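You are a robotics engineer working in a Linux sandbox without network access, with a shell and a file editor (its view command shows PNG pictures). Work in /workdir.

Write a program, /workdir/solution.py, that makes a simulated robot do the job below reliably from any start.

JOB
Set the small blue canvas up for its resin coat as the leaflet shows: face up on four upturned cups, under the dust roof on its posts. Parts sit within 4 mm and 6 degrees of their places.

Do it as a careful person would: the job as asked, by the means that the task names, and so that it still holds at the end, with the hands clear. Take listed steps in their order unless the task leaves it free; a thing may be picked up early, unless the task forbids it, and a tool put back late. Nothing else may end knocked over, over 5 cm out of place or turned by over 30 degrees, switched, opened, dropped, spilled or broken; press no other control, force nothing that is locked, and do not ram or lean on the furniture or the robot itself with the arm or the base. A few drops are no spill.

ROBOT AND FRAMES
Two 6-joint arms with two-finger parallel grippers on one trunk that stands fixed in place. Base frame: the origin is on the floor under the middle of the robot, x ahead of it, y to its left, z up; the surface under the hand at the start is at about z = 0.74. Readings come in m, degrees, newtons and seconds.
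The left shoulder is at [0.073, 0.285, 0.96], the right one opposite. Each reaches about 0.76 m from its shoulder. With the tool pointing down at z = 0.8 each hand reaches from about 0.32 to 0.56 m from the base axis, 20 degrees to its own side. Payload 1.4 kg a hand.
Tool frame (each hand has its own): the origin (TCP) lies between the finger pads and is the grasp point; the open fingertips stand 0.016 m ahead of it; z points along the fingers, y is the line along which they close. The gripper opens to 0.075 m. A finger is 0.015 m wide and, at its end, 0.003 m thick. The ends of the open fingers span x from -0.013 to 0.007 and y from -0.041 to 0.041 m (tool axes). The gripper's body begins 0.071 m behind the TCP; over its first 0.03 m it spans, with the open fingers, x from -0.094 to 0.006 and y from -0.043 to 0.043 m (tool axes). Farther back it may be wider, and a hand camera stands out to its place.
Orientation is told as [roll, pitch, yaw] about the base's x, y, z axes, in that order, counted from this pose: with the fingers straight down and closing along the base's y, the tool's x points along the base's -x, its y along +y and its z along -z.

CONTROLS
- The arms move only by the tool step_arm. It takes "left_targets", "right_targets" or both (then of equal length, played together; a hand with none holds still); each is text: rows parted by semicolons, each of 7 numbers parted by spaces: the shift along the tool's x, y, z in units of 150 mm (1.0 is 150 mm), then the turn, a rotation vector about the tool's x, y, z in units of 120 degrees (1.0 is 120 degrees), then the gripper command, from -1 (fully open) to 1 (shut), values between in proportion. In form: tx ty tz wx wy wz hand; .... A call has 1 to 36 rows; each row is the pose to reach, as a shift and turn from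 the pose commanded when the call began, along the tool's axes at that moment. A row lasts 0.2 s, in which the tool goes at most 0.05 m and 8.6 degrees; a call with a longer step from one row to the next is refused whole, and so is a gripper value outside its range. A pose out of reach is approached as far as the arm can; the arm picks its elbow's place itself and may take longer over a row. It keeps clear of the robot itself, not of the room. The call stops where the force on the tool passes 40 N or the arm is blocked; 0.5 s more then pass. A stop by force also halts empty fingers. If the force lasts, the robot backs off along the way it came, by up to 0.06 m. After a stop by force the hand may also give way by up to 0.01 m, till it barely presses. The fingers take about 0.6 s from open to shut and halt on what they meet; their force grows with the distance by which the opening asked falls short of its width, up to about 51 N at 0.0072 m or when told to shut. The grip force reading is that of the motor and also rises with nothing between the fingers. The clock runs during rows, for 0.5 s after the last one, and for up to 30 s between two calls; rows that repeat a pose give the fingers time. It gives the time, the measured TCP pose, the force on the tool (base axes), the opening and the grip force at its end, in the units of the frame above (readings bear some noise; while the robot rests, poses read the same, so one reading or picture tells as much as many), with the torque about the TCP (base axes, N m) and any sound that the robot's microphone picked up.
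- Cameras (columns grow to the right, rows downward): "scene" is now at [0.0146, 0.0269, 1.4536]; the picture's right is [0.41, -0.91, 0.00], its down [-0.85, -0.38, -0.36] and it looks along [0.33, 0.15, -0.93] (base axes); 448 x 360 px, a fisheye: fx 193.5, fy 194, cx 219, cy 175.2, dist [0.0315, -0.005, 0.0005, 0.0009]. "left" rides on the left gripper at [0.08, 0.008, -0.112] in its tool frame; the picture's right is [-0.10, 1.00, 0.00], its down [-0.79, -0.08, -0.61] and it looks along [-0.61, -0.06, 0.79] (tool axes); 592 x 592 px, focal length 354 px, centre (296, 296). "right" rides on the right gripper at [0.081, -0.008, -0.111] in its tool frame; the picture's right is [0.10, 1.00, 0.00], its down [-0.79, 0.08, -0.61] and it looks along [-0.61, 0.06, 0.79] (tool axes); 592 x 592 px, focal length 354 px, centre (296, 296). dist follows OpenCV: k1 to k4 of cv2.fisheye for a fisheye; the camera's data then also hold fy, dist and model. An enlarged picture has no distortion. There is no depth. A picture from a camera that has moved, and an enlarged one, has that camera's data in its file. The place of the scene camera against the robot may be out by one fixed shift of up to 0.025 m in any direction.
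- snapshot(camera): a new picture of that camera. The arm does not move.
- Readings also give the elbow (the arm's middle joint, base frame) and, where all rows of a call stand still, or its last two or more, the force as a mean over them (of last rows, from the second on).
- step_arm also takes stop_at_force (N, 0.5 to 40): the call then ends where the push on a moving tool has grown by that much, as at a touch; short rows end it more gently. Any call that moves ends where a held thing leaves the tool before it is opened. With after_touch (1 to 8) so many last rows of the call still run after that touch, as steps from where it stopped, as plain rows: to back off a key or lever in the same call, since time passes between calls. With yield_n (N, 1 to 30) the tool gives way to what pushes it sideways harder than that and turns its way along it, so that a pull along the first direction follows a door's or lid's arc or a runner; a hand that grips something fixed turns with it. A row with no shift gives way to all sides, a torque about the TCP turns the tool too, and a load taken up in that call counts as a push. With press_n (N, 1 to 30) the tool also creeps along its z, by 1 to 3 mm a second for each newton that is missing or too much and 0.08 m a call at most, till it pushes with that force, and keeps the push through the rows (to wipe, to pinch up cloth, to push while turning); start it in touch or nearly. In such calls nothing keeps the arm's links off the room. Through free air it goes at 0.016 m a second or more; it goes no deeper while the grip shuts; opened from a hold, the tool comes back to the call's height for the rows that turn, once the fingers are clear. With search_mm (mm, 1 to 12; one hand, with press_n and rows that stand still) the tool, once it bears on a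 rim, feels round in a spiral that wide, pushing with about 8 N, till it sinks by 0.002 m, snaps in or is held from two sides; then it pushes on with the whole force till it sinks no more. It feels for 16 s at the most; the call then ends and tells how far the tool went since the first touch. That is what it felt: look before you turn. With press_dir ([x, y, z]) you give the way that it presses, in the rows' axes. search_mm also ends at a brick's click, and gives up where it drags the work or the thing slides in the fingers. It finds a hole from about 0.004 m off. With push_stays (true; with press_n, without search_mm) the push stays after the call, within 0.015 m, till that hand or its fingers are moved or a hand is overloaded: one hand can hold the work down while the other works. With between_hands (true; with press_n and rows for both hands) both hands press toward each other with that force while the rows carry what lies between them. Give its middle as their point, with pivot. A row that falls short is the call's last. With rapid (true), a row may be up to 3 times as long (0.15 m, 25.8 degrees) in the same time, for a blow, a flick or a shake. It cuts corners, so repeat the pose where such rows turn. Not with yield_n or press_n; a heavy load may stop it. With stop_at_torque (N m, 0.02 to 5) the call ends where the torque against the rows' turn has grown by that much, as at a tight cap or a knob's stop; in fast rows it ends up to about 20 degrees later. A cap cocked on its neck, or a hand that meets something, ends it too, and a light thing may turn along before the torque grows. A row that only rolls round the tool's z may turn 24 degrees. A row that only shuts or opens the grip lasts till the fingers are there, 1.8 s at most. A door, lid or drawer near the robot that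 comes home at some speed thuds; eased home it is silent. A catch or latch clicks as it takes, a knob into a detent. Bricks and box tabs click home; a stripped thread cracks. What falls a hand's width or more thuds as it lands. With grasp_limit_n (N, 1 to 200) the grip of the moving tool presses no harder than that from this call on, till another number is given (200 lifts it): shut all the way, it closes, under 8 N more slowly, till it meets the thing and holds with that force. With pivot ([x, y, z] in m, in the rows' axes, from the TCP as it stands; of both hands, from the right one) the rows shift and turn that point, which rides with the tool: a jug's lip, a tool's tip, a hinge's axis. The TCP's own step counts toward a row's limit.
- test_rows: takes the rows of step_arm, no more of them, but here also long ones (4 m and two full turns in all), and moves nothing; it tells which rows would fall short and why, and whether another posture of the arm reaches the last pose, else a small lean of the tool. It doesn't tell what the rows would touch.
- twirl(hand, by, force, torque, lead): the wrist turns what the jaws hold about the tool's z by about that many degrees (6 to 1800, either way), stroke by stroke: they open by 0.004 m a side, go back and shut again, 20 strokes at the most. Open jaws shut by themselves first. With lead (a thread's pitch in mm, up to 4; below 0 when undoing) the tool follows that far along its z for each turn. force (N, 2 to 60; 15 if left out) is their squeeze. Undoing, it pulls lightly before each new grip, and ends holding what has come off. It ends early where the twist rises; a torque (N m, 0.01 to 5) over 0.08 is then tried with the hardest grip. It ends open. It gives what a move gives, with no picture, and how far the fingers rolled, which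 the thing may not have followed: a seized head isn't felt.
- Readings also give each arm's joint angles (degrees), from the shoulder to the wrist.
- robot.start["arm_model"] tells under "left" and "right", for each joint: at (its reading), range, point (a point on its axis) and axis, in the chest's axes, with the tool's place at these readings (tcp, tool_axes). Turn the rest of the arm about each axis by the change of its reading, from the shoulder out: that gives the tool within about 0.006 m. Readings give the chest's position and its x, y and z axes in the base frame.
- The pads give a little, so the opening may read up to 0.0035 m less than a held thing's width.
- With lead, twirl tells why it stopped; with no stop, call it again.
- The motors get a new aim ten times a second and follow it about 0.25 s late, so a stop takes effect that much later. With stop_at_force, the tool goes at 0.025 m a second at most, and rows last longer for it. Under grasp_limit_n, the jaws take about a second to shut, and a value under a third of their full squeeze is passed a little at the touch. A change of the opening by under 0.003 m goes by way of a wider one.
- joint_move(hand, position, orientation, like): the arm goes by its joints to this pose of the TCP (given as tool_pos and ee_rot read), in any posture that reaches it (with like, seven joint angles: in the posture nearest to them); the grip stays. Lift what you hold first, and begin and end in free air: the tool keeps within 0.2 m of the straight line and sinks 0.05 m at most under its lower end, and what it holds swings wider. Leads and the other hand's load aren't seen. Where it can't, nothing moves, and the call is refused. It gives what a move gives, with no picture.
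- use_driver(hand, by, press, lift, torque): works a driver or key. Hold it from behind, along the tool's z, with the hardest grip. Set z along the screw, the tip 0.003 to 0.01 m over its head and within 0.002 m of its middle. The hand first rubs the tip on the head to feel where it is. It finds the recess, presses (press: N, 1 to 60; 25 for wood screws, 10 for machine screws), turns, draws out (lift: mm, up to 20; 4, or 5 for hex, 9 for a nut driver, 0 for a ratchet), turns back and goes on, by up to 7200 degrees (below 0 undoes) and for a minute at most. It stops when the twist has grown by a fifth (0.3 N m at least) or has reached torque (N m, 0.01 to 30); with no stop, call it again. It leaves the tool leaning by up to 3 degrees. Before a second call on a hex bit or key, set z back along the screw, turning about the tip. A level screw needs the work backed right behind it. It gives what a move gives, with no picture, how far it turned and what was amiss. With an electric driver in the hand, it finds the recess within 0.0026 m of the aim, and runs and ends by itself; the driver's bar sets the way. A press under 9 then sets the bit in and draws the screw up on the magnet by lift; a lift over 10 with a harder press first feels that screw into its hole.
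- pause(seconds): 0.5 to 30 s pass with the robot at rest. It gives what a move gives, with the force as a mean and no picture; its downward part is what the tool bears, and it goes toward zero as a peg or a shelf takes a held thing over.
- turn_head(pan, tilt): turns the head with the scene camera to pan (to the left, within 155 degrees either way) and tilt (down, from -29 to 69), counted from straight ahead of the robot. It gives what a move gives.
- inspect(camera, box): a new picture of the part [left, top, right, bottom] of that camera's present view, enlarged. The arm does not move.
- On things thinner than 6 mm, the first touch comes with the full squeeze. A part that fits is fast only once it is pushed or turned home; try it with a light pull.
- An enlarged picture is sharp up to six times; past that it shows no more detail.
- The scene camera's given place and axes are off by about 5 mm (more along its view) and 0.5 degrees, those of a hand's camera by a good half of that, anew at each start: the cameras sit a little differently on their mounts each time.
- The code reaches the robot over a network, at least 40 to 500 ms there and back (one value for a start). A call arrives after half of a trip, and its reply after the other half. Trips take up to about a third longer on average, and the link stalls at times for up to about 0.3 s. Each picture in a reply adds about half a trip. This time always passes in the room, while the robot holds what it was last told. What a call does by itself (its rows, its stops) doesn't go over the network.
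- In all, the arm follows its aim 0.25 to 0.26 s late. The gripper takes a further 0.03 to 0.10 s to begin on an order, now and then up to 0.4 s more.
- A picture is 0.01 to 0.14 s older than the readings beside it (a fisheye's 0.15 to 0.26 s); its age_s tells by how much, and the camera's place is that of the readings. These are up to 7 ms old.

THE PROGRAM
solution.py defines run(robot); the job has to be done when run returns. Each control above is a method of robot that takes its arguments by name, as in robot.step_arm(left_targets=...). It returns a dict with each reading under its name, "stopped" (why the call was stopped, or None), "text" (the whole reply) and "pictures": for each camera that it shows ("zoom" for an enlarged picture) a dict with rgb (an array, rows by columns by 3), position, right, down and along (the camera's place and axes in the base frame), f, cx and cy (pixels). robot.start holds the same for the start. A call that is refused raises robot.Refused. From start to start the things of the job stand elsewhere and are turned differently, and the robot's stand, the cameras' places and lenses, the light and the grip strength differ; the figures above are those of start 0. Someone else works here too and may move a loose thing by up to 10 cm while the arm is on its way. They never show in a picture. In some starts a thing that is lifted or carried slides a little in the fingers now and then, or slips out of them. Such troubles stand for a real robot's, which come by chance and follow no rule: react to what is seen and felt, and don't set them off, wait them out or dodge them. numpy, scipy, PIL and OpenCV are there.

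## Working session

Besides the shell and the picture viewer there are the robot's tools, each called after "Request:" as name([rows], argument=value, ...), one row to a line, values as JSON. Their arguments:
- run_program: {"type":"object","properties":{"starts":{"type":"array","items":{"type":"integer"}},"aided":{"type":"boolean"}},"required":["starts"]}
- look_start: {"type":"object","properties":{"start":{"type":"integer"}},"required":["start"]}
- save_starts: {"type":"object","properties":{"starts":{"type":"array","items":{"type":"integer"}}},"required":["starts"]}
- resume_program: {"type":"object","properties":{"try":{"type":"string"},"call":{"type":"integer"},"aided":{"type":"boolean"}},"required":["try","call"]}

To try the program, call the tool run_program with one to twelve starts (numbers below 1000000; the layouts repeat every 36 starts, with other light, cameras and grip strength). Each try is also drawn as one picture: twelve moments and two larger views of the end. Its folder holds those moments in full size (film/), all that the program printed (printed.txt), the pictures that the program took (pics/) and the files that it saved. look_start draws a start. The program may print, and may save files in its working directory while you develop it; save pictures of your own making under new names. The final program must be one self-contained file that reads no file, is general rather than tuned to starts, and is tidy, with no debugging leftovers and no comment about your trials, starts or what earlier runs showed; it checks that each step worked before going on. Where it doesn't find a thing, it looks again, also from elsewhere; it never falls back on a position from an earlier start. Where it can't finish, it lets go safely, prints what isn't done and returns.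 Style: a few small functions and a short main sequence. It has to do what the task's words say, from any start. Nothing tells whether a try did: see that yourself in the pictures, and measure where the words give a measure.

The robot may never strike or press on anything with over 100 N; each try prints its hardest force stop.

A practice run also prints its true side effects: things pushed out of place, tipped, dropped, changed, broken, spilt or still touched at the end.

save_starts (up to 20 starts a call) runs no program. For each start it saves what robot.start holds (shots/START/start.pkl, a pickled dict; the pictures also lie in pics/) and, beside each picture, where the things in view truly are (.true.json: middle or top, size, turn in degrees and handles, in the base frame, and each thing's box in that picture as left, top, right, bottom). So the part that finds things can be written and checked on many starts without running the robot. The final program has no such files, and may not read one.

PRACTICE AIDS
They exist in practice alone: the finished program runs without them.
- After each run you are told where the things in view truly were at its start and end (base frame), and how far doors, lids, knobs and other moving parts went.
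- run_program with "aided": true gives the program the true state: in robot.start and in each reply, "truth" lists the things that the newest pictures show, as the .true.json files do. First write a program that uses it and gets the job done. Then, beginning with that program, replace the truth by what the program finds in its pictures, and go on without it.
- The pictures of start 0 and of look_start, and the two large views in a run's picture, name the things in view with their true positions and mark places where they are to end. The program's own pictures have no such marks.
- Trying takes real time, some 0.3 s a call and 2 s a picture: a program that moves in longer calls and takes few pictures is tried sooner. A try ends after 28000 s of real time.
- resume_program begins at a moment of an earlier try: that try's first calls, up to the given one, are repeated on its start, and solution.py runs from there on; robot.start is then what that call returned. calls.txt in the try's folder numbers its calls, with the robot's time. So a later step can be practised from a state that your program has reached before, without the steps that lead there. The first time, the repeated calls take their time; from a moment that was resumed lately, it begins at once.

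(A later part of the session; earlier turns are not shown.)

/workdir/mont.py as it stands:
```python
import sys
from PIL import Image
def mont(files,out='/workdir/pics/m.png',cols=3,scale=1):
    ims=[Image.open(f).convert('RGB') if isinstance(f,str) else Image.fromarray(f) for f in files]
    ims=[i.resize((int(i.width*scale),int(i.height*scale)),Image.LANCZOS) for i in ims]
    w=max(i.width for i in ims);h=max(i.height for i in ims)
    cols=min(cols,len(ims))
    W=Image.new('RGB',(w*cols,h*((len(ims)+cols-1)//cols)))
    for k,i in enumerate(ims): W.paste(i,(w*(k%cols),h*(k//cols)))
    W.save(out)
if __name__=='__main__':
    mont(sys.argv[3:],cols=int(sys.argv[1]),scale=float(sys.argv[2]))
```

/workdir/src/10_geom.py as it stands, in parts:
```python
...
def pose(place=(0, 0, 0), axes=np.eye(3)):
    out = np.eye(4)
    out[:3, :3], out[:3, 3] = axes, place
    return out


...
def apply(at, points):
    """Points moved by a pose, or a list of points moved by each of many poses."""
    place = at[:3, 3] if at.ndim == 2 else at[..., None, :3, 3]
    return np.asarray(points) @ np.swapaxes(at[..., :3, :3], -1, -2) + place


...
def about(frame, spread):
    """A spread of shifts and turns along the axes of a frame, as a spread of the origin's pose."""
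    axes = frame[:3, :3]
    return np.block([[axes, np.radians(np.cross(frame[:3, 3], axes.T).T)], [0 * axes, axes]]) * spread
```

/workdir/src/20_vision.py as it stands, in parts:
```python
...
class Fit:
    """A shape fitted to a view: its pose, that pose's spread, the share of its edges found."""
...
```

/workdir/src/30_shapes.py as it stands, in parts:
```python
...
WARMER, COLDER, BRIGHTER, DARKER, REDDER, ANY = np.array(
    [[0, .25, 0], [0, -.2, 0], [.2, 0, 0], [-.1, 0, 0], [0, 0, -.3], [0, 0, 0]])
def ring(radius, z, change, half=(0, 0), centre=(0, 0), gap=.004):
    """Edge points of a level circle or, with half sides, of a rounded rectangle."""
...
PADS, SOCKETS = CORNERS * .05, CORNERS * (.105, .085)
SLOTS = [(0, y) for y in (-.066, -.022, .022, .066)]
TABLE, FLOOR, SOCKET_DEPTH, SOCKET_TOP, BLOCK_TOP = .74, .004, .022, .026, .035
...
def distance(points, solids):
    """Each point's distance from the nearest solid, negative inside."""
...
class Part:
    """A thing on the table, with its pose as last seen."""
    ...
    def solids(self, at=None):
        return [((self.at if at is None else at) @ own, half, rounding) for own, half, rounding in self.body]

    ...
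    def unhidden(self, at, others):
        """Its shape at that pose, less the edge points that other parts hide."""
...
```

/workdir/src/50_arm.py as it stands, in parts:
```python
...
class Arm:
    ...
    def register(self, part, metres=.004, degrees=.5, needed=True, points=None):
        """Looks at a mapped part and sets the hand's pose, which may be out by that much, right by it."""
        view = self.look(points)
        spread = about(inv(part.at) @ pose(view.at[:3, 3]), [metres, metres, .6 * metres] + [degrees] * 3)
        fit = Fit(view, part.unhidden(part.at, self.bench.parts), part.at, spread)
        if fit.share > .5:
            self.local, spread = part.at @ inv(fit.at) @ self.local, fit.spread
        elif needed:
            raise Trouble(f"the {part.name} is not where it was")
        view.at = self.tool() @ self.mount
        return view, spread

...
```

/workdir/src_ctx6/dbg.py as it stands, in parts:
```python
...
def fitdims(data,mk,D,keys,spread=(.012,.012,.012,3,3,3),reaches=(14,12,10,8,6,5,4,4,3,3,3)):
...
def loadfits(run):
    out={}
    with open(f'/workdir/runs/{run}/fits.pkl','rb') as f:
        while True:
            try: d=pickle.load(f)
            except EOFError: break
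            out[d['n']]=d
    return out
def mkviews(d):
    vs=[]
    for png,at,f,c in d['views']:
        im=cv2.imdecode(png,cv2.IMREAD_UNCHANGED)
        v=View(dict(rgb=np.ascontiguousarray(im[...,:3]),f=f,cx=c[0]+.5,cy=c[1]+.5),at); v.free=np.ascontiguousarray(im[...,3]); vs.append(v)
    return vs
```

```bash
cd /workdir && cat sl.sh; ls -d */038_* 038_* 2>/dev/null; ./sl.sh 038_start44 315 410 | cut -c1-230 | head -120
```

```text
#!/bin/bash
# sl.sh RUN A B [grep-pattern]
awk -F'[][ ]' -v a=$2 -v b=$3 '$2>=a && $2<=b' /workdir/runs/$1/log.txt | grep -v "refit tray\|learn" | grep "${4:-.}" | sed 's/  */ /g; s/\[ /[/g; s/ \]/]/g; s/\([0-9][0-9][0-9]\)\.[0-9]*/\1/g; s/ [0-9]*s\]/]/; s/relocate\/refit/rr/' | cut -c1-${W:-150}
runs/038_start40
runs/038_start42
runs/038_start43
runs/038_start44
runs/038_start45
runs/038_start47
[315] park/travel r n18 [147 -537 1002] lag [2.5 1. -1.7] q [-74 -2 101 73 0 0] w 35.5 g 0.1 F [0.5, 2.6, -2.7]
[322] fit202 rr post sh 0.89 n 100 [399 -214 744] yaw 39.0 lean 0.0 d [0.1 -0.1 0.] T [385, -220, 804] -56.0 0 E [-1.4 0.5 -0.]
[323] fit203 rr post sh 0.90 n 101 [399 -214 744] yaw 39.0 lean 0.0 d [0.1 -0.1 0.] T [385, -220, 804] -56.0 0 E [-1.3 0.5 -0.]
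[323] == roof [465 192 740] yaw 9.8 lean 0.0 -> [489 -114 844] yaw 87.0 lean 0.0
[323] easiest left 3.2
[324] pinch/travel l n18 [412 207 838] lag [2. -1.3 3.1] q [-15 2 148 -18 -4 2] w 60.3 g 0.1 F [-1.0, 2.1, 0.8]
[325] fit204 pinch/register roof sh 0.99 n 210 [462 192 737] yaw 9.9 lean 0.5 d [-3.2 0.5 -2.3] T [449, 187, 766] -170 0 E [-2.6 0.7 -2.3]
[326] pinch/glide l n13 [435 201 805] lag [-2. 0.5 -1.2] q [-15 14 145 -27 -3 1] w 60.3 g 0.1 F [-0.7, 0.1, -0.2]
[327] fit205 pinch/register roof sh 0.88 n 177 [465 192 740] yaw 9.7 lean 0.1 d [0.2 0. 0.8] T [449, 187, 766] -170 0 E [0.8 0.6 0.8]
[328] pinch/glide l n18 [455 195 782] lag [-2.3 0.6 -2.8] q [-15 23 141 -30 -3 1] w 60.3 g 0.2 F [0.6, 1.0, -0.9]
[329] take/grip l n8 [455 194 782] lag [-2.3 0.2 -2.8] q [-15 23 141 -31 -3 1] w 29.1 g 57.0 F [0.2, -0.5, -0.4]
[330] step/glide l n13 [442 198 802] lag [-15.4 4.2 -12.6] q [-15 16 140 -21 -3 1] w 29.1 g 57.2 F [-2.9, 0.1, -2.6]
[331] STOPPED step_arm stopped in row 13 (left hand): the held thing left the tool; the commanded pose is now the measured one
[331] SOUND ['heard: thud']
[331] TROUBLE the left arm stopped: stopped in row 13 (left hand): the held thing left the tool; the commanded pose is now the measured one
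[331] hover/travel l n23 [481 69.5 999] lag [0. 0. 0.] q [-33 34 55 70 17 47] w 0.0 g 43.6 F [3.5, -2.6, 1.6]
[333] release/grip l n4 [481 69.9 999] lag [-0. 0.4 -0.1] q [-33 34 55 70 17 47] w 30.2 g 0.0 F [3.3, -2.6, 1.7]
[334] withdraw/glide l n12 [461 65.4 1047] lag [1.5 1.6 3.4] q [-35 36 41 83 18 49] w 30.2 g 0.1 F [2.2, -1.0, 1.3]
[336] park/travel l n19 [139 534 1001] lag [1.3 -0.9 -1.8] q [74 -2 100 74 0 1] w 30.2 g 0.1 F [1.2, 1.7, 2.5]
[342] fit208 attempt/update roof sh 0.11 n 27 [478 68.1 740] yaw 41.5 lean 0.0 d [0.5 -0.8 0.] T [470, 108, 774] -143 3 E [-7. -44.4 -8.]
[343] fit209 rr roof sh 0.40 n 98 [476 99.5 740] yaw 38.3 lean 0.0 d [-2. 30.5 0.] T [470, 108, 774] -143 3 E [-9.5 -13.1 -8.]
[344] fit210 rr roof sh 0.73 n 179 [491 114 740] yaw 36.7 lean 0.0 d [13.8 45.5 0.] T [470, 108, 774] -143 3 E [6.3 1.9 -8.]
[345] fit211 rr roof sh 0.62 n 169 [491 114 740] yaw 36.7 lean 0.0 d [-0.4 0.3 0.] T [470, 108, 774] -143 3 E [5.9 1.9 -8.]
[346] fit212 rr roof sh 0.59 n 71 [515 -139 740] yaw 176 lean 0.0 d [0.5 0.8 0.] T [470, 108, 774] -143 3 E [29.5 -252 -8.]
[346] == roof [491 114 740] yaw 36.7 lean 0.0 -> [489 -114 844] yaw 87.0 lean 0.0
[346] easiest right 2.8
[347] pinch/travel r n25 [444 81.8 839] lag [-5.2 -1.3 -0.8] q [48 39 92 10 -7 -2] w 59.6 g 0.1 F [-3.4, -5.5, 0.8]
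[348] fit213 pinch/register roof sh 0.90 n 169 [486 115 751] yaw 36.0 lean 2.2 d [-5.4 0.8 11.6] T [470, 108, 774] -143 3 E [0.9 3.7 3.6]
[349] pinch/glide r n12 [466 99.9 804] lag [-3.7 1.4 -4.7] q [49 48 81 13 -9 -2] w 59.6 g 0.0 F [0.4, -1.0, -0.3]
[350] fit214 pinch/register roof sh 0.90 n 168 [492 112 741] yaw 36.5 lean 0.2 d [0.4 -1.8 1.] T [470, 108, 774] -143 3 E [6.6 0.2 -7.]
[351] pinch/glide r n18 [483 111 781] lag [-2.8 1.5 -5.1] q [48 54 75 13 -9 -2] w 59.6 g 0.0 F [3.3, 3.1, -1.0]
[352] take/grip r n8 [482 112 780] lag [-3.7 2. -5.5] q [48 54 75 13 -9 -2] w 29.0 g 57.1 F [-0.2, 0.1, -0.2]
[353] step/glide r n13 [473 102 789] lag [-12. -7.2 -27.] q [48 52 74 19 -9 -2] w 29.0 g 57.3 F [0.3, 0.1, -2.3]
[353] TROUBLE the right hand has met something
[355] withdraw/glide r n12 [471 106 823] lag [-13.9 -3.1 -27.3] q [49 51 69 26 -9 -1] w 29.0 g 56.8 F [2.7, 3.2, -2.4]
[355] TROUBLE the right hand has met something
[356] park/travel r n31 [149 -538 1003] lag [4.7 -0.4 -0.8] q [-74 -2 101 73 0 1] w 28.9 g 56.1 F [1.0, -1.2, -0.3]
[360] fit215 attempt/update tray sh 0.88 n 245 [485 -117 740] yaw 88.8 lean 0.0 d [-3.9 -3. 0.] T [470, -123, 753] 89.0 0 E [-3.9 -3. 0.]
[362] fit218 attempt/update canvas sh 0.70 n 167 [482 -120 789] yaw 90.1 lean 0.0 d [-0.8 -2.1 0.] T [468, -126, 798] 0.0 0 E [-0.9 -0.2 -0.]
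[363] fit219 rr canvas sh 0.72 n 174 [483 -120 789] yaw 90.1 lean 0.0 d [-0.4 -2.2 0.] T [468, -126, 798] 0.0 0 E [-0.5 -0.2 -0.]
[364] fit220 rr canvas sh 0.72 n 174 [483 -120 789] yaw 90.2 lean 0.0 d [-0.4 -2.2 0.] T [468, -126, 798] 0.0 0 E [-0.5 -0.3 -0.]
[364] == roof [145 -524 963] yaw -79.9 lean 32.2 -> [485 -117 844] yaw 88.9 lean 0.0
[365] hover/travel r n28 [474 -130 924] lag [-8.4 -4. -10.6] q [15 29 83 57 36 77] w 28.9 g 56.5 F [-3.5, -0.9, -2.1]
[366] step/glide r n11 [477 -126 922] lag [-4.6 -0.7 -12.8] q [15 30 82 57 37 77] w 28.9 g 56.7 F [3.4, -0.3, -2.6]
[367] fit221 feel/register tray sh 0.20 n 4 [476 -118 738] yaw 89.3 lean 0.5 d [-9.2 -0.7 -1.6] T [470, -123, 753] 89.0 0 E [-9.1 -0.6 -1.6]
[367] fit222 feel/find_held roof sh 0.77 n 122 [477 -118 876] yaw 89.0 lean 1.6 d [-2.3 1.3 -4.4] T [462, -123, 901] -91.0 2 E [0.5 -0.2 1.5]
[367] fit223 feel/find_held roof sh 0.77 n 121 [477 -118 876] yaw 89.0 lean 1.6 d [-2.4 -8.3 -5.7] T [462, -123, 901] -91.0 2 E [0.6 -0.2 1.5]
[367] fit224 feel/find_held roof sh 0.77 n 122 [477 -118 876] yaw 89.0 lean 1.6 d [-2.3 1.3 -4.4] T [462, -123, 901] -91.0 2 E [0.5 -0.3 1.5]
[367] fit225 feel/find_held roof sh 0.63 n 104 [479 -111 873] yaw 89.0 lean 1.5 d [-0.8 17.6 -8.8] T [462, -123, 901] -91.0 2 E [1.5 6.5 -1.6]
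[368] fit226 feel/from_head tray sh 0.89 n 126 [485 -117 740] yaw 88.9 lean 0.0 d [-0.2 -0. 0.] T [470, -123, 753] 89.0 0 E [-0.2 -0. 0.]
[368] fit227 hover/feel roof sh 0.86 n 189 [476 -118 876] yaw 89.2 lean 1.4 d [-0.7 -0.3 -0.] T [462, -123, 901] -91.0 2 E [-0.1 -0.8 1.5]
[369] align/glide r n18 [484 -127 919] lag [-5. -1.7 -14.9] q [14 30 82 55 37 77] w 28.9 g 56.1 F [2.1, 0.5, -2.4]
[370] fit228 feel/register tray sh 0.00 n 0 [485 -117 740] yaw 88.9 lean 0.0 d [0. 0. 0.] T [470, -123, 753] 89.0 0 E [0. 0. 0.]
[370] fit229 feel/find_held roof sh 0.75 n 119 [485 -118 873] yaw 88.7 lean 0.7 d [-2.2 1.4 -4.4] T [470, -124, 899] -91.0 1 E [0.1 0.4 0.9]
[370] fit230 feel/find_held roof sh 0.76 n 121 [485 -118 873] yaw 88.7 lean 0.8 d [-2.1 -8.1 -5.8] T [470, -124, 899] -91.0 1 E [0.3 0.4 0.9]
[370] fit231 feel/find_held roof sh 0.75 n 119 [485 -118 873] yaw 88.7 lean 0.7 d [-2.2 1.5 -4.5] T [470, -124, 899] -91.0 1 E [0.2 0.4 0.9]
[370] fit232 feel/find_held roof sh 0.64 n 106 [487 -111 871] yaw 88.7 lean 1.6 d [-0.5 17.8 -8.5] T [470, -124, 899] -91.0 1 E [1. 7.2 -2.]
[371] fit233 feel/from_head tray sh 0.91 n 130 [485 -117 740] yaw 89.0 lean 0.0 d [0.1 0. 0.] T [470, -123, 753] 89.0 0 E [0.1 0. 0.]
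[371] fit234 align/feel roof sh 0.83 n 184 [484 -118 873] yaw 88.9 lean 0.3 d [-0.8 -0.3 -0.] T [470, -124, 899] -91.0 1 E [-0.6 -0.2 0.9]
[371] miss [-0.7 -1.3 -2.1] [-0.2 -0.2 0.]
[372] align/glide r n22 [484 -127 901] lag [-6.1 -2.6 -12.5] q [14 31 86 51 37 77] w 28.9 g 55.6 F [-4.4, -0.5, -3.4]
[373] fit235 feel/register tray sh 0.00 n 0 [485 -117 740] yaw 88.9 lean 0.0 d [0. 0. 0.] T [470, -123, 753] 89.0 0 E [0. 0. 0.]
[373] fit236 feel/find_held roof sh 0.81 n 129 [485 -117 855] yaw 88.7 lean 0.6 d [-2. 1.5 -4.4] T [469, -122, 881] -91.0 1 E [0.7 -1.3 0.5]
[374] fit237 feel/from_head tray sh 0.91 n 127 [485 -117 740] yaw 88.9 lean 0.0 d [-0.1 -0. 0.] T [470, -123, 753] 89.0 0 E [-0.1 -0. 0.]
[374] fit238 align/feel roof sh 0.87 n 194 [484 -117 855] yaw 89.0 lean 0.2 d [-1.2 0.6 -0.] T [469, -122, 881] -91.0 1 E [-0.5 -0.9 0.5]
[374] miss [-1.4 0.1 2.5] [0.2 0.1 -0.1]
[375] step/glide r n13 [484 -125 891] lag [-6.8 -0.5 -13.] q [15 32 86 49 37 77] w 28.9 g 56.5 F [2.2, -0.1, -1.5]
[375] sunk to [484 -115 846] yaw 89.1 lean 0.2
[376] release/grip r n4 [485 -125 892] lag [-6. -0.7 -12.5] q [15 32 87 49 37 77] w 60.1 g 0.0 F [2.0, 0.0, -1.4]
[377] withdraw/glide r n12 [489 -152 940] lag [-1.2 3.6 -3.1] q [10 29 79 61 39 83] w 60.1 g 0.0 F [-0.3, 0.1, -0.3]
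[378] park/travel r n27 [148 -534 998] lag [3. 3.5 -5.4] q [-74 -2 101 74 0 1] w 60.1 g 0.1 F [0.8, 1.5, -2.3]
[384] fit241 attempt/update canvas sh 0.57 n 36 [490 -121 789] yaw 89.4 lean 0.0 d [8. -0.6 0.] T [468, -126, 798] 0.0 0 E [7.5 -0.8 -0.]
[385] fit242 rr roof sh 0.88 n 257 [484 -116 844] yaw 88.9 lean 0.0 d [-0.7 1.2 0.] T [469, -121, 870] -91.0 0 E [0.3 -0.8 -0.]
[386] fit243 rr roof sh 0.90 n 262 [484 -116 844] yaw 88.9 lean 0.0 d [-0.8 1. 0.] T [469, -121, 870] -91.0 0 E [0.2 -1. -0.]
[386] == canvas [482 -120 789] yaw 90.2 lean 0.0 -> [485 -117 789] yaw 88.9 lean 0.0
[386] easiest right 10.9
[386] push [0. 1. 0.] 13 tool z [0. 0.7 -0.7] x [0. 0.7 0.7]
[387] nudge/travel r n16 [478 -225 841] lag [-4.6 -5.9 -3.9] q [-10 45 92 51 42 -71] w 74.8 g 0.0 F [-5.0, -1.1, 1.9]
[388] fit244 nudge/register tray sh 0.97 n 31 [484 -111 739] yaw 89.5 lean 0.3 d [-1.4 6.1 -0.7] T [472, -117, 753] 90.0 0 E [-1.4 6. -0.7]
[389] nudge/glide r n16 [483 -218 808] lag [-0.4 1.1 -1.5] q [-8 51 92 45 44 -72] w 74.8 g 0.1 F [0.7, -0.1, 0.2]
[390] step/glide r n16 [482 -210 807] lag [-0.9 0.9 -3.] q [-7 51 93 43 44 -73] w 74.8 g 0.1 F [-2.0, -0.1, -0.2]
[391] fit245 nudge/refit canvas sh 0.59 n 37 [497 -117 789] yaw 89.5 lean 0.0 d [14.2 0.1 0.] T [470, -118, 798] 0.0 0 E [13.8 2.1 -0.]
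[391] left -0.3
[392] step/glide r n3 [482 -215 808] lag [-1.3 4.2 -1.5] q [-8 51 92 44 44 -72] w 74.8 g 0.1 F [-3.5, 2.3, 0.4]
[393] withdraw/glide r n12 [481 -219 831] lag [-2.1 0.6 -8.6] q [-8 48 91 50 43 -72] w 74.8 g 0.1 F [-0.1, 0.6, -1.6]
[394] park/travel r n16 [150 -537 997] lag [5.1 0.4 -6.4] q [-74 -2 101 73 1 0] w 74.8 g 0.1 F [1.5, 0.3, -2.3]
[398] fit246 attempt/update tray sh 0.85 n 117 [488 -111 740] yaw 89.3 lean 0.0 d [2.7 6.2 0.] T [472, -116, 753] 90.0 0 E [2.7 6.2 0.]
[401] fit249 rr canvas sh 0.00 n 0 [499 -110 789] yaw 90.1 lean 0.0 d [0. 0. 0.] T [470, -118, 798] 0.0 0 E [13.8 2.2 -0.]
[402] fit250 rr canvas sh 0.00 n 0 [499 -110 789] yaw 90.1 lean 0.0 d [0. 0. 0.] T [470, -118, 798] 0.0 0 E [13.8 2.2 -0.]
[403] fit251 rr canvas sh 0.66 n 91 [443 -56.5 775] yaw -0.5 lean 0.0 d [-0.8 0.5 0.] T [470, -118, 798] 0.0 0 E [-42.4 56.3 -14.]
[404] fit252 rr canvas sh 1.00 n 60 [506 -57. 775] yaw -0.3 lean 0.0 d [0. 0.4 0.] T [470, -118, 798] 0.0 0 E [20.4 55.7 -14.]
[404] fit253 attempt/update roof sh 0.86 n 252 [490 -105 844] yaw 89.7 lean 0.0 d [3.1 4.1 0.] T [474, -111, 870] -90.0 0 E [0.3 0.1 -0.]
[405] fit254 rr roof sh 0.89 n 259 [490 -105 844] yaw 89.6 lean 0.0 d [3.5 4.2 0.] T [474, -111, 870] -90.0 0 E [0.7 0.2 -0.]
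[406] fit255 rr roof sh 0.89 n 261 [490 -105 844] yaw 89.6 lean 0.0 d [3.6 4.2 0.] T [474, -111, 870] -90.0 0 E [0.8 0.2 -0.]
[406] == canvas [506 -57. 775] yaw -0.3 lean 0.0 -> [487 -110 789] yaw 89.5 lean 0.0
[406] TROUBLE no arm gets at the canvas
```

```bash
cd /workdir; cat show.py lib.py src/dbg.py st.py sum.py
```

```text
"""show.py RUN n n n ... [z=ZOOM]: fits drawn -> pics/m.png"""
from lib import *
run=sys.argv[1]; F=loadfits(run); ims=[]
for n in sys.argv[2:]:
    d=F[int(n)]; v=mkviews(d)[0]; p=Part(d['name'] or 'tray')
    S=2; img=cv2.resize(v.rgb,None,fx=S,fy=S,interpolation=cv2.INTER_CUBIC)
    e=p.edges((inv(d['at'])@v.at)[:3,3]); px=v.pixels(apply(d['at'],e[:,:3])); ok=sample(v.free,px[None])[0]>0
    for q in (px[ok]+.5)*S-.5: cv2.circle(img,(int(q[0]*16),int(q[1]*16)),16,(0,255,0),-1,cv2.LINE_AA,4)
    c=((px[ok].min(0)+px[ok].max(0))/2*S).astype(int) if ok.any() else np.array(img.shape[1::-1])//2
    h=int(max(np.ptp(px[ok],axis=0).max()*S*.6,150)) if ok.any() else 500
    img=np.pad(img,((h,h),(h,h),(0,0)))[c[1]:c[1]+2*h,c[0]:c[0]+2*h]
    ims.append(cv2.resize(img,(600,600),interpolation=cv2.INTER_AREA))
while len(ims)>2 and len(ims)%2: ims.append(ims[0]*0)
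cv2.imwrite('pics/m.png',(np.vstack([np.hstack(ims[i:i+2]) for i in range(0,len(ims),2)]))[...,::-1])
import glob,pickle,sys,json,time
for f in sorted(glob.glob('/workdir/src/[1-9]*.py'))+['/workdir/src/dbg.py']: exec(compile(open(f).read(),f,'exec'))
from mont import mont
np.set_printoptions(precision=2,suppress=True,linewidth=200)
MM=np.array([1000,1000,1000,1,1,1])
def campose(c): 
    u,_,vt=np.linalg.svd(np.array([c['right'],c['down'],c['along']]).T)
    return pose(c['position'],u@vt)
def draw(view,shape,at,img=None,col=(255,0,0)):
    img=view.rgb.copy() if img is None else img
    e=shape((inv(at)@view.at)[:3,3]); px=view.pixels(apply(at,e[:,:3]))
    ok=sample(view.free,px[None])[0]>0
    for p in px[ok]: cv2.circle(img,(int(p[0]*16),int(p[1]*16)),14,col,-1,cv2.LINE_AA,4)
    return img
def fitdims(data,mk,D,keys,spread=(.012,.012,.012,3,3,3),reaches=(14,12,10,8,6,5,4,4,3,3,3)):
    data=[list(d) for d in data]; D=dict(D); S=np.diag(spread); n=len(keys)
    for reach in reaches:
        A=[];b=[];W=[]
        for j,(v,at) in enumerate(data):
            eye=(inv(at)@v.at)[:3,3]; e=mk(D)(eye)
            seen=sample(v.free,v.pixels(apply(at,e[:,:3]))[None])[0]>0
            st,rates,col=crossings(v,e,at,reach); off,w=nearest_edges(st,col,reach)
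            J=np.zeros((len(off),n+6*len(data))); J[:,n+6*j:n+6*j+6]=rates@S
            for i,k in enumerate(keys):
                for eps in (1e-9,-1e-9):
                    e2=mk({**D,k:D[k]+eps})(eye)
                    if len(e2)==len(e): break
                J[:,i]=np.sum((e2-e)[seen,:3]/eps*rates[:,:3],1)*.002
            A.append(J);b.append(off);W.append(w)
        A=np.vstack(A);b=np.concatenate(b);W=np.concatenate(W);x=np.zeros(A.shape[1])
        for _ in range(5):
            t=W/(1+((b-A@x)/(reach/3))**2)**2
            H=A.T*t@A+np.eye(len(x)); x=np.linalg.solve(H,A.T@(t*b))
        for i,k in enumerate(keys): D[k]+=x[i]*.002
        for j,d in enumerate(data): d[1]=d[1]@from_vector(S@x[n+6*j:n+6*j+6])
    sd=np.sqrt(np.diag(inv(H)))
    print({k:(round(float(D[k])*1000,2),round(float(sd[i])*2,2)) for i,k in enumerate(keys)},np.mean(abs(b-A@x)<1.5))
    return D,data
def loadfits(run):
    out={}
    with open(f'/workdir/runs/{run}/fits.pkl','rb') as f:
        while True:
            try: d=pickle.load(f)
            except EOFError: break
            out[d['n']]=d
    return out
def mkviews(d):
    vs=[]
    for png,at,f,c in d['views']:
        im=cv2.imdecode(png,cv2.IMREAD_UNCHANGED)
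        v=View(dict(rgb=np.ascontiguousarray(im[...,:3]),f=f,cx=c[0]+.5,cy=c[1]+.5),at); v.free=np.ascontiguousarray(im[...,3]); vs.append(v)
    return vs
from lay import *
def state(run,call):
    with open(f'/workdir/runs/{run}/states.pkl','rb') as f:
        while True:
            n,st=pickle.load(f)
            if n==call+1: break
    b=Bench.__new__(Bench); b.head=st['head']; b.parts=[]; b.arms={}
    for d in st['parts']: b.parts.append(Part(d['name'])); vars(b.parts[-1]).update(d)
    for s,d in st['arms'].items():
        a=b.arms[s]=FakeArm(b,s); vars(a).update(d); a.held=None if d['held'] is None else b.parts[d['held']]
    return b
def closest(arm,q,opening,n=4):
    c,r=arm_balls(arm.frames(q),opening); out=[]
    for p in arm.bench.parts+[None]:
        d=distance(c,p.solids() if p else ROOM)-r; i=d.argmin(); out.append((round(d[i]*1000),p.name if p else 'room',(apply(inv(arm.frames(q)[-1]),c[i])*1000).round().tolist()))
    return sorted(out)[:n]
log=lambda *a:None
"""sum.py PREFIX: one line per move"""
import sys,glob,re
for run in sorted(glob.glob(f'/workdir/runs/{sys.argv[1]}*')):
    print('##',run.split('/')[-1]); cur=None; L=[]
    for l in open(run+'/log.txt'):
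        m=re.match(r'\[(\d+) \d+s\]\s+(.*)',l)
        if not m: continue
        c,t=m[1],' '.join(m[2].split()).replace('[ ','[')
        if t.startswith('=='): L.append([f"{c} {t.split()[1]}"]); n=0
        elif not L: 
            if 'TROUBLE' in t: print(c,t)
        elif t.startswith('easiest'): L[-1].append(t.split()[1][0]+t.split()[2])
        elif t.startswith('miss'):
            n+=1
            if L[-1][-1].startswith('m#'): L[-1].pop()
            L[-1].append(f"m#{n}")
        elif t.startswith('foot'): L[-1].append('f'+re.sub(r'(-?\d+\.\d*)',lambda m:str(round(float(m[1]))),t[5:]))
        elif t.startswith(('way','lay ','left')): L[-1].append(t)
        elif t.startswith(('TROUBLE','STOPPED','SOUND')): L[-1].append(f'@{c} '+t[:110])
    print(' | '.join(' '.join(x) for x in L))
```

```bash
cd /workdir && ls runs/038_start44 | grep -v "^fit[0-9]"; ls runs | wc -l; grep -l "not where it was\|has been moved" runs/*/log.txt | while read f; do echo $f $(grep -h "not where it was\|has been moved" $f | sed 's/ [0-9]*s\] TROUBLE the//; s/ is not where it was//' | head -4 | tr '\n' ' '); done; echo; grep -h "held thing left" runs/*/log.txt | grep STOPPED | wc -l; for f in $(grep -l "held thing left" runs/03*/log.txt); do echo $f $(awk '/ == /{p=$4} /STOPPED.*held thing left/{print $1,p}' $f); done
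```

```text
calls.txt
film
film.png
fits.pkl
log.txt
pics
printed.txt
solution.py
states.pkl
truth0.pkl
71
runs/019_start2/log.txt [165 tray
runs/021_start0/log.txt [43 cup
runs/022_start0/log.txt [151 canvas
runs/028_start0/log.txt [92 cup
runs/028_start16/log.txt [348 post [358 post [368 post [378 post
runs/031_start36/log.txt [72 cup
runs/031_start40/log.txt [156 cup
runs/031_start42/log.txt [176 canvas [192 canvas
runs/031_start48/log.txt [417 roof
runs/035_start57/log.txt [79 tray
runs/036_start16/log.txt [174 post
runs/036_start9/log.txt [43 tray [48 tray [60 tray
runs/037_start40/log.txt [47 cup [395 post
runs/037_start45/log.txt [201 tray [206 tray [218 tray [223 tray
runs/038_start42/log.txt [365 post [385 post [405 post [431 post
runs/038_start47/log.txt [346 post [364 post [382 post [402 post

4
runs/031_start40/log.txt [101 cup [206 cup
runs/038_start44/log.txt [331 roof
```

```bash
cd /workdir && grep -h "pinch/register post" runs/038_start47/log.txt | cut -c1-200 | head; grep -h "pinch/register post" runs/03[78]*/log.txt | awk '{print $7}' | sort -n | uniq -c | awk '{printf "%s:%s ", $2,$1}'
```

```text
[195 442s]   fit103 pinch/register post sh 0.87 n 99 [ 474.9 -359.5  743.9] yaw 0.0 lean 0.6 d [-2.6 -0.7 -0.1] T [481, -376, 804] -85.0 0 E [-3.6 -0.  -0.1]
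[197 446s]   fit104 pinch/register post sh 0.90 n 103 [ 478.7 -358.6  743.5] yaw 0.0 lean 0.1 d [ 1.2  0.2 -0.5] T [481, -376, 804] -85.0 0 E [ 0.3  0.3 -0.5]
[229 513s]   fit129 pinch/register post sh 0.84 n 96 [ 367.4 -113.6  742.6] yaw 29.8 lean 0.2 d [  7.5 -11.   -1.4] T [363, -121, 804] -54.0 0 E [ 6.9 -9.6 -1.4]
[231 517s]   fit130 pinch/register post sh 0.96 n 110 [ 362.4 -101.3  745.9] yaw 30.1 lean 0.4 d [2.5 1.2 1.9] T [363, -121, 804] -54.0 0 E [1.6 2.8 1.9]
[260 580s]   fit148 pinch/register post sh 0.76 n 85 [ 518.6 -355.   742.3] yaw 0.0 lean 0.7 d [-2.  -0.9 -1.7] T [524, -371, 804] -86.0 0 E [-2.9 -0.5 -1.7]
[262 585s]   fit149 pinch/register post sh 0.74 n 84 [ 521.  -355.1  742.2] yaw -0.0 lean 0.3 d [ 0.4 -0.9 -1.8] T [524, -371, 804] -86.0 0 E [-0.3 -1.2 -1.8]
[302 665s]   fit192 pinch/register post sh 0.51 n 57 [ 542.8 -350.3  754.3] yaw 0.1 lean 1.3 d [-20.4   0.8  10.3] T [566, -367, 804] -86.0 0 E [-20.4   0.8  10.3]
[304 669s]   fit193 pinch/register post sh 0.56 n 64 [ 556.9 -351.1  740.8] yaw 0.1 lean 0.9 d [-6.3  0.1 -3.2] T [566, -367, 804] -86.0 0 E [-5.4 -0.8 -3.2]
[322 700s]   fit201 pinch/register post sh 0.60 n 67 [ 541.2 -350.2  749.6] yaw 0.0 lean 0.8 d [-21.9   0.8   5.6] T [566, -367, 804] -86.0 0 E [-21.9   0.5   5.6]
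[324 704s]   fit202 pinch/register post sh 0.53 n 60 [ 560.3 -351.4  744.6] yaw 0.1 lean 0.6 d [-2.8 -0.4  0.6] T [566, -367, 804] -86.0 0 E [-2.8 -1.   0.6]
0.02:1 0.17:1 0.19:1 0.22:1 0.23:2 0.24:1 0.26:1 0.28:1 0.29:1 0.31:1 0.37:1 0.38:1 0.40:1 0.50:1 0.51:1 0.53:1 0.56:1 0.60:2 0.69:1 0.71:1 0.72:1 0.73:1 0.74:1 0.76:3 0.78:1 0.80:2 0.81:1 0.82:4 0.83:1 0.84:4 0.85:1 0.86:1 0.87:2 0.88:2 0.89:4 0.90:3 0.91:1 0.92:2 0.93:1 0.94:3 0.95:3 0.96:6 0.97:6 0.98:5 0.99:7 1.00:7 
```

```bash
cd /workdir && cat > h1.py <<'EOF'
from lib import *
import os
out=[]
for run in sorted(glob.glob('runs/03[678]*')):
    r=run.split('/')[-1]
    if not os.path.exists(run+'/fits.pkl'): continue
    for n,d in loadfits(r).items():
        if d['name']=='post' and d['by'][:2]==['register','pinch']: out.append((r,d))
pickle.dump(out,open('postpicks.pkl','wb')); print(len(out))
sel=[x for x in out if x[0]=='038_start47' and x[1]['n'] in (103,148,192,193)]+[x for x in out if x[0] in('038_start42','038_start45')][:16:2]
ims=[cv2.resize(mkviews(d)[0].rgb,(450,450),interpolation=cv2.INTER_AREA) for r,d in sel[:12]]
cv2.imwrite('pics/m.png',np.vstack([np.hstack(ims[i:i+4]) for i in range(0,12,4)])[...,::-1])
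EOF
python3 h1.py
```

```text
126
```

View /workdir/pics/m.png

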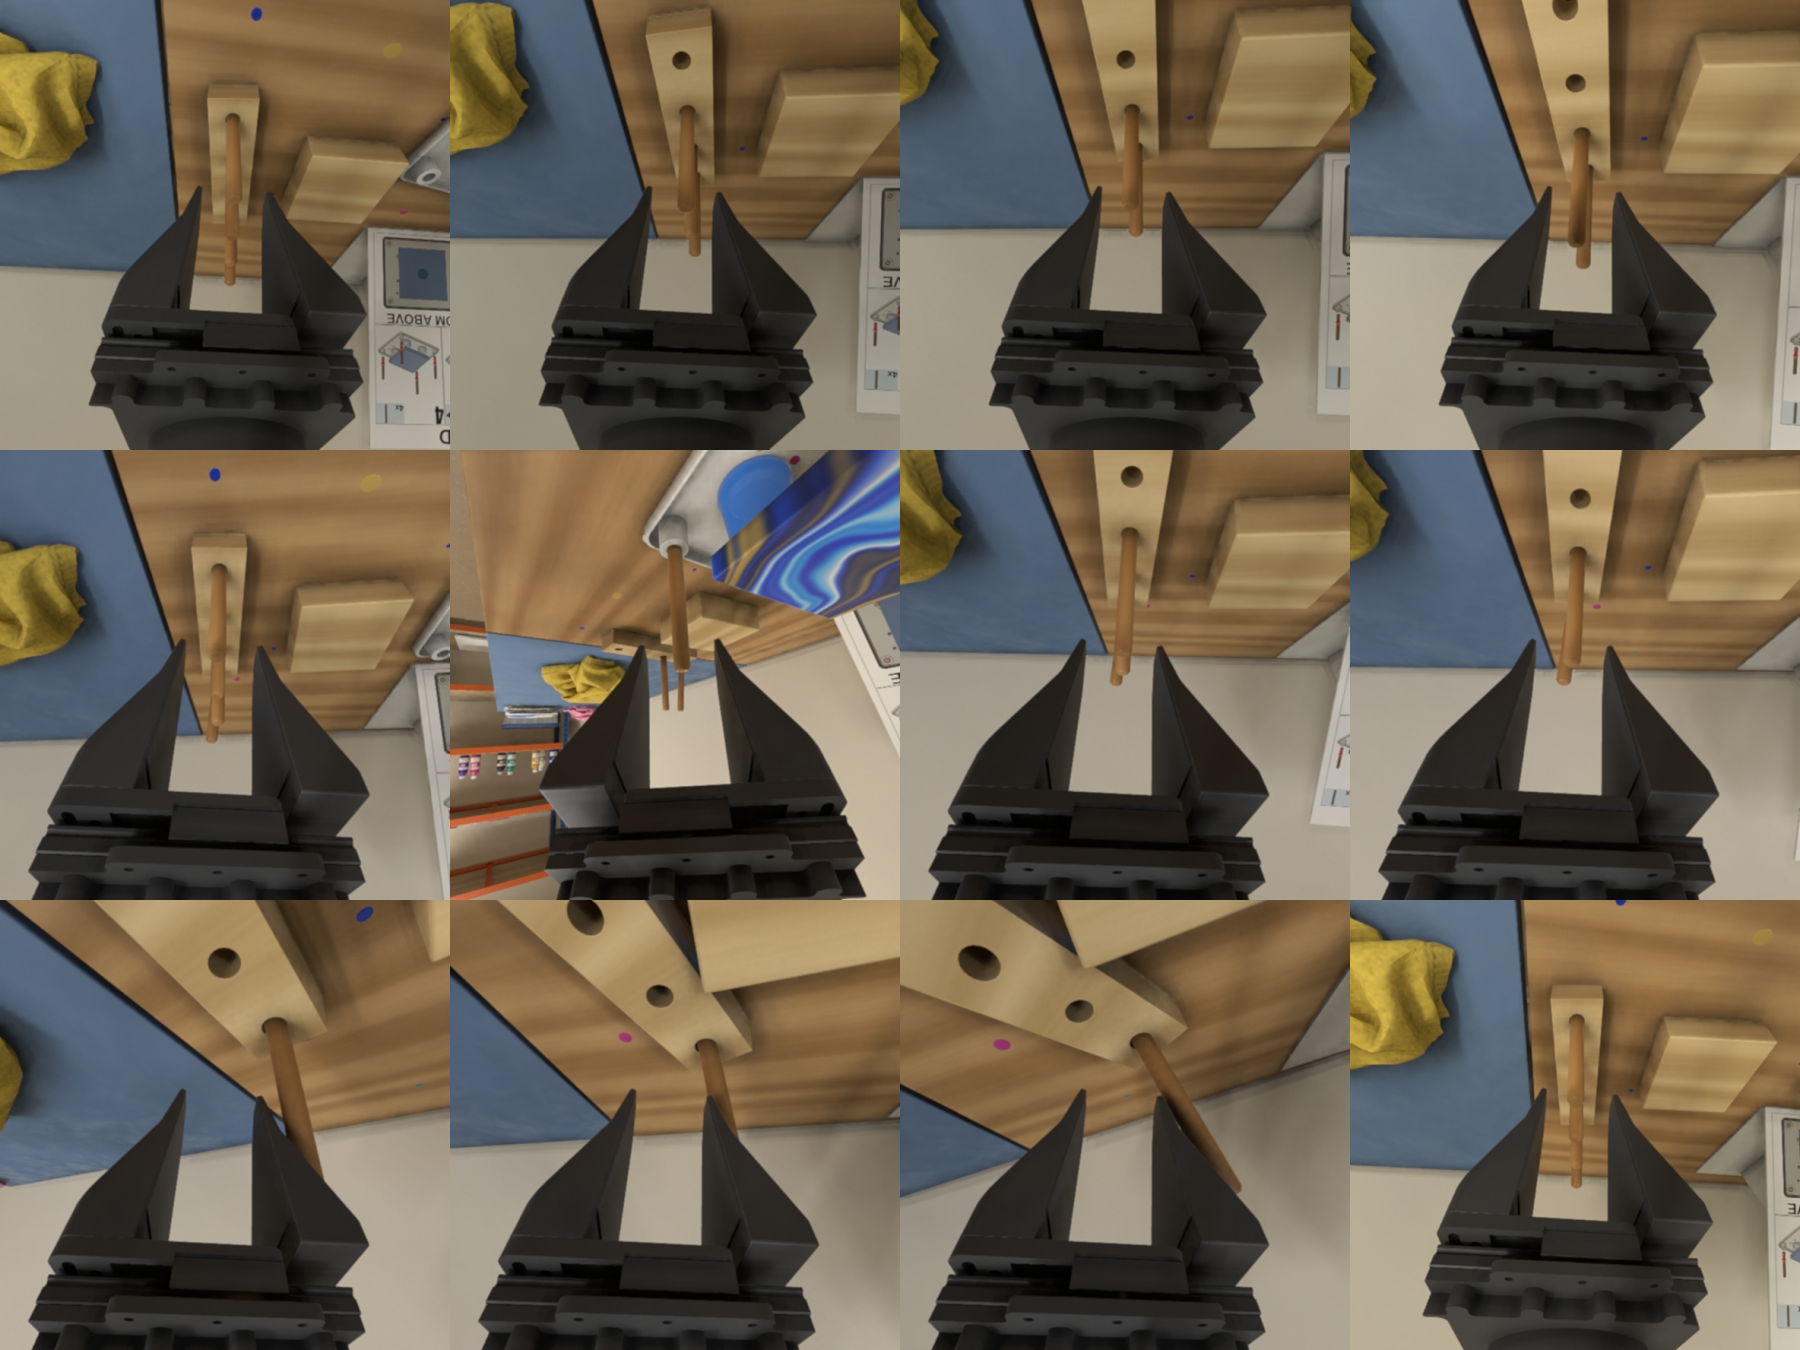

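```bash
cd /workdir && cat > h2.py <<'EOF'
from lib import *
P=pickle.load(open('postpicks.pkl','rb'))
def parts(d):
    return [Part(n,at) for n,at,_ in d['parts']]
def mk(D):
    return lambda eye: np.vstack([ring(.001,.026,DARKER,half=(D['hx'],D['hy']))]+[ring(D['r'],.026,BRIGHTER,centre=(0,D['p']*k),gap=.002) for k in (-1.5,-.5,.5,1.5)])
D=dict(hx=.0205,hy=.0845,r=.0068,p=.044)
data=[]
for r,d in P:
    ps=parts(d); h=[p for p in ps if p.name=='holder'][0]
    if distance(apply(d['guess'],[[0,0,.01]]),h.solids())[0]>0: continue
    v=mkviews(d)[0]; h.edges=mk(D)
    sp=about(inv(h.at)@pose(v.at[:3,3]),[.006,.006,.004,.5,.5,.5]); sp=np.c_[sp,np.diag([.002,.002,0,0,0,2])]
    f=Fit(v,h.unhidden(h.at,ps),h.at,sp)
    slot=min(apply(f.at,np.c_[SLOTS,[FLOOR]*4]),key=lambda s:norm(s-d['guess'][:3,3]))
    if len(sys.argv)>1: print(r[4:],d['n'],'%.2f %.2f %d'%(d['share'],f.share,f.count),(slot-d['guess'][:3,3])*1000,(d['at']-d['guess'])[:3,3]*1000)
    if f.share>.6: data.append((v,f.at))
print(len(data))
fitdims(data[:40],mk,D,['hx','hy','r'],reaches=(6,5,4,4,3,3))
EOF
python3 h2.py v | awk 'NR%2==1 || NR>95' | tail -60
```

```text
start16 20 0.80 0.93 113 [ 3.09 -8.19  6.15] [ 5.54 -9.69 -2.46]
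start16 67 0.83 0.93 132 [-2.08  0.31  5.1 ] [ 3.06 -1.63  6.7 ]
start37 20 0.82 0.89 105 [ 2.81 -6.86  5.25] [ 5.14 -8.07 -2.05]
start37 103 0.87 0.89 121 [ 4.17 -7.15  5.26] [ 6.87 -8.67  2.83]
start37 178 0.94 0.92 149 [ 6.46 -7.05  4.59] [ 7.89 -7.66  2.95]
start4 25 0.85 0.98 40 [-2.49  0.75 10.11] [ 0.15 -8.52  9.33]
start4 48 0.92 0.91 134 [-12.5    1.02   1.67] [-9.49  0.6  -1.42]
start4 92 0.72 0.88 107 [-14.05   1.27   1.38] [-8.4   1.18  0.53]
start4 138 0.86 0.93 90 [-15.11   1.73   0.51] [-13.71   2.06  -3.32]
start48 20 0.86 0.97 114 [-5.09 -1.89  0.6 ] [ 0.04 -3.51  2.23]
start48 77 0.96 0.97 130 [-2.44 -2.98  2.26] [-0.1  -3.3  -1.46]
start48 95 0.84 0.98 120 [-1.4  -2.36  1.37] [ 2.35 -2.63 -3.14]
start48 127 0.89 0.82 89 [-1.3  -1.37 -0.57] [ 1.5  -1.81 -3.36]
start57 20 0.84 0.97 107 [-6.59 -2.07  1.65] [-1.87 -2.6  -3.27]
start9 20 0.89 0.94 103 [-7.6  -3.01 -2.54] [ 0.88 -3.83 -6.18]
start16 113 0.96 0.96 122 [-0.42 -0.99  6.01] [ 3.23 -2.48  2.88]
start16 137 0.97 0.94 142 [-0.52  0.57  5.11] [ 3.45 -2.3   1.78]
start16 216 0.96 0.94 134 [ 1.02 -0.75  4.05] [ 3.75 -2.79  2.34]
start16 237 0.98 0.92 105 [-0.52  0.54  4.3 ] [ 3.34 -2.01  2.47]
start37 147 1.00 0.92 120 [-2.45  0.16  5.66] [ 2.2  -2.78  2.44]
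start37 174 0.96 0.97 136 [-0.33  0.66  5.06] [ 3.04 -1.29  2.03]
start37 203 0.96 0.97 125 [0.22 0.41 4.91] [ 3.43 -1.2   2.06]
start37 246 0.99 0.97 95 [-0.24  2.76  5.1 ] [4.17 0.33 2.46]
start40 215 0.99 0.52 89 [-7.49 -0.49  2.07] [-1.52 -5.21 -1.49]
start40 232 0.99 0.49 84 [-6.96 -0.85  2.3 ] [-0.74 -5.43 -1.  ]
start42 124 0.84 0.96 106 [-5.96 -1.79  1.76] [ 3.81 -3.82 -2.46]
start45 118 0.94 0.90 99 [-8.51 -3.14 -0.7 ] [ 0.58 -3.9  -5.35]
start40 103 0.90 0.97 107 [-7.49 -2.62  1.75] [-5.19 -2.75 -2.05]
start40 144 0.76 0.98 136 [-6.5  -2.16  0.32] [-2.19 -2.82 -3.43]
start40 162 0.71 0.99 113 [-5.52 -3.98  0.76] [-1.18 -4.89 -4.24]
start40 180 0.60 0.94 101 [-7.83 -0.38  1.57] [-3.89  0.07  1.71]
start42 122 0.89 0.96 107 [-4.73 -1.71  3.4 ] [ 1.06 -2.53 -3.66]
start42 174 0.86 0.93 113 [-4.31 -1.31  1.76] [ 1.52 -1.96  7.1 ]
start42 219 0.76 0.98 101 [-4.02 -1.24  2.  ] [ 2.02 -2.23 -0.8 ]
start43 130 0.82 1.00 91 [-5.   -5.87  0.19] [-3.79 -5.78 -1.64]
start43 194 0.97 0.99 140 [-7.27 -6.48 -0.39] [-2.94 -7.33 -3.32]
start43 231 0.97 0.98 128 [-5.81 -6.38 -1.4 ] [-0.34 -7.17 -5.3 ]
start43 256 0.94 0.92 84 [-4.44 -6.12 -0.66] [ 0.39 -6.52 -3.19]
start44 104 0.97 0.96 106 [-3.14 -2.31  2.74] [ 1.6  -4.35 -0.21]
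start44 132 0.80 0.97 130 [-2.36 -2.09  3.48] [ 2.2  -3.68 -0.44]
start44 155 0.82 0.97 113 [-2.9  -0.89  3.13] [ 2.34 -2.54 -0.43]
start44 181 0.99 0.95 76 [-2.25 -1.22  2.95] [ 3.24 -2.94  0.19]
start45 103 0.90 0.95 106 [-6.94 -3.4   1.59] [-3.13 -3.53 -3.27]
start45 162 0.73 0.99 134 [-7.24 -2.83 -0.46] [-0.5  -2.36 12.38]
start45 218 0.69 0.98 106 [-6.15 -2.95  0.01] [ 1.82 -2.35  7.54]
start45 293 0.89 0.98 86 [-6.48 -3.3   0.05] [-0.89 -3.27 -1.18]
start47 103 0.87 0.97 108 [-5.26 -0.72  4.57] [-2.56 -0.67 -0.11]
start47 148 0.76 1.00 141 [-5.81 -0.36  3.2 ] [-2.03 -0.86 -1.7 ]
start47 149 0.74 0.98 131 [-2.68 -0.54  4.48] [ 0.41 -0.93 -1.81]
start47 192 0.51 0.95 106 [-5.44 -0.65  4.09] [-20.39   0.77  10.29]
start47 193 0.56 0.97 127 [15.63 -2.15 -7.13] [-6.33  0.07 -3.15]
start47 201 0.60 0.95 105 [-5.13 -0.77  4.2 ] [-21.92   0.81   5.61]
start47 202 0.53 0.94 130 [17.14 -2.77 -2.72] [-2.8 -0.4  0.6]
start47 215 0.24 1.00 43 [-10.84   3.41  -4.46] [  6.03 -10.03   4.58]
start47 233 0.23 0.98 41 [-11.31   2.92  -4.11] [ 6.75 -9.94  4.23]
start47 257 0.19 1.00 40 [-13.31   3.89  -5.  ] [ 5.33 -9.37  4.45]
start47 281 0.23 0.98 41 [-11.09   2.64  -4.27] [ 6.08 -9.88  4.8 ]
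101
{'hx': (21.01, 0.04), 'hy': (85.14, 0.06), 'r': (6.82, 0.02)} 0.7472420053065214
```

```bash
cd /workdir && cat > h3.py <<'EOF'
from lib import *
P=pickle.load(open('postpicks.pkl','rb'))
for r,d in P:
    ps=[Part(n,at) for n,at,_ in d['parts']]; h=ps[0]
    if distance(apply(d['guess'],[[0,0,.01]]),h.solids())[0]>0: continue
    v=mkviews(d)[0]
    sp=about(inv(h.at)@pose(v.at[:3,3]),[.006,.006,.004,.5,.5,.5])
    f=Fit(v,h.unhidden(h.at,ps),h.at,sp)
    slot=min(apply(f.at,np.c_[SOCKETS,[FLOOR]*4]),key=lambda s:norm(s-d['guess'][:3,3]))
    print(r[4:],d['n'],'%.2f %.2f %d'%(d['share'],f.share,f.count),(slot-d['at'][:3,3])*1000, 'eye',(v.at-d['at'])[:3,3]*1000)
t=pickle.load(open('runs/038_start47/truth0.pkl','rb'))
for x in t:
    if 'post' in x['name'] or 'hold' in x['name']: print(x['name'],np.array(x['centre'])*1000,x['size'],x['yaw'])
EOF
python3 h3.py
```

```text
start40 121 0.92 0.91 128 [-2.17  2.93  2.03] eye [-80.39 125.99 225.31]
start40 122 0.91 0.92 118 [-2.51  3.73  1.27] eye [-67.08 107.64 184.05]
start42 153 0.80 0.97 59 [-4.53  5.38  3.36] eye [-109.4   159.02  167.87]
start42 154 0.95 0.97 56 [-4.94  6.16  0.33] eye [-87.12 128.27 129.14]
start43 161 0.84 0.91 139 [-1.94  2.16  2.34] eye [-101.79  109.24  229.71]
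start43 162 0.89 0.91 132 [-2.1   2.36  1.41] eye [-88.99  92.77 185.83]
start45 126 0.78 0.92 132 [-1.41  1.71  1.47] eye [-71.33 115.64 242.38]
start45 127 0.84 0.92 124 [-1.74  2.05  0.93] eye [-64.45 103.13 199.07]
start47 129 0.84 0.91 79 [-6.37  8.05  1.64] eye [-121.27  163.44  167.65]
start47 130 0.96 0.89 62 [-6.76  8.29  0.56] eye [-97.09 126.68 131.72]
roof post [ 481. -376.  804.] [0.012, 0.012, 0.12] -85.0
roof post [ 525. -372.  804.] [0.012, 0.012, 0.12] -85.0
roof post [ 569. -368.  804.] [0.012, 0.012, 0.12] -85.0
roof post [ 613. -365.  804.] [0.012, 0.012, 0.12] -85.0
post holder [ 547. -370.  753.] [0.044, 0.172, 0.026] -85.0
```

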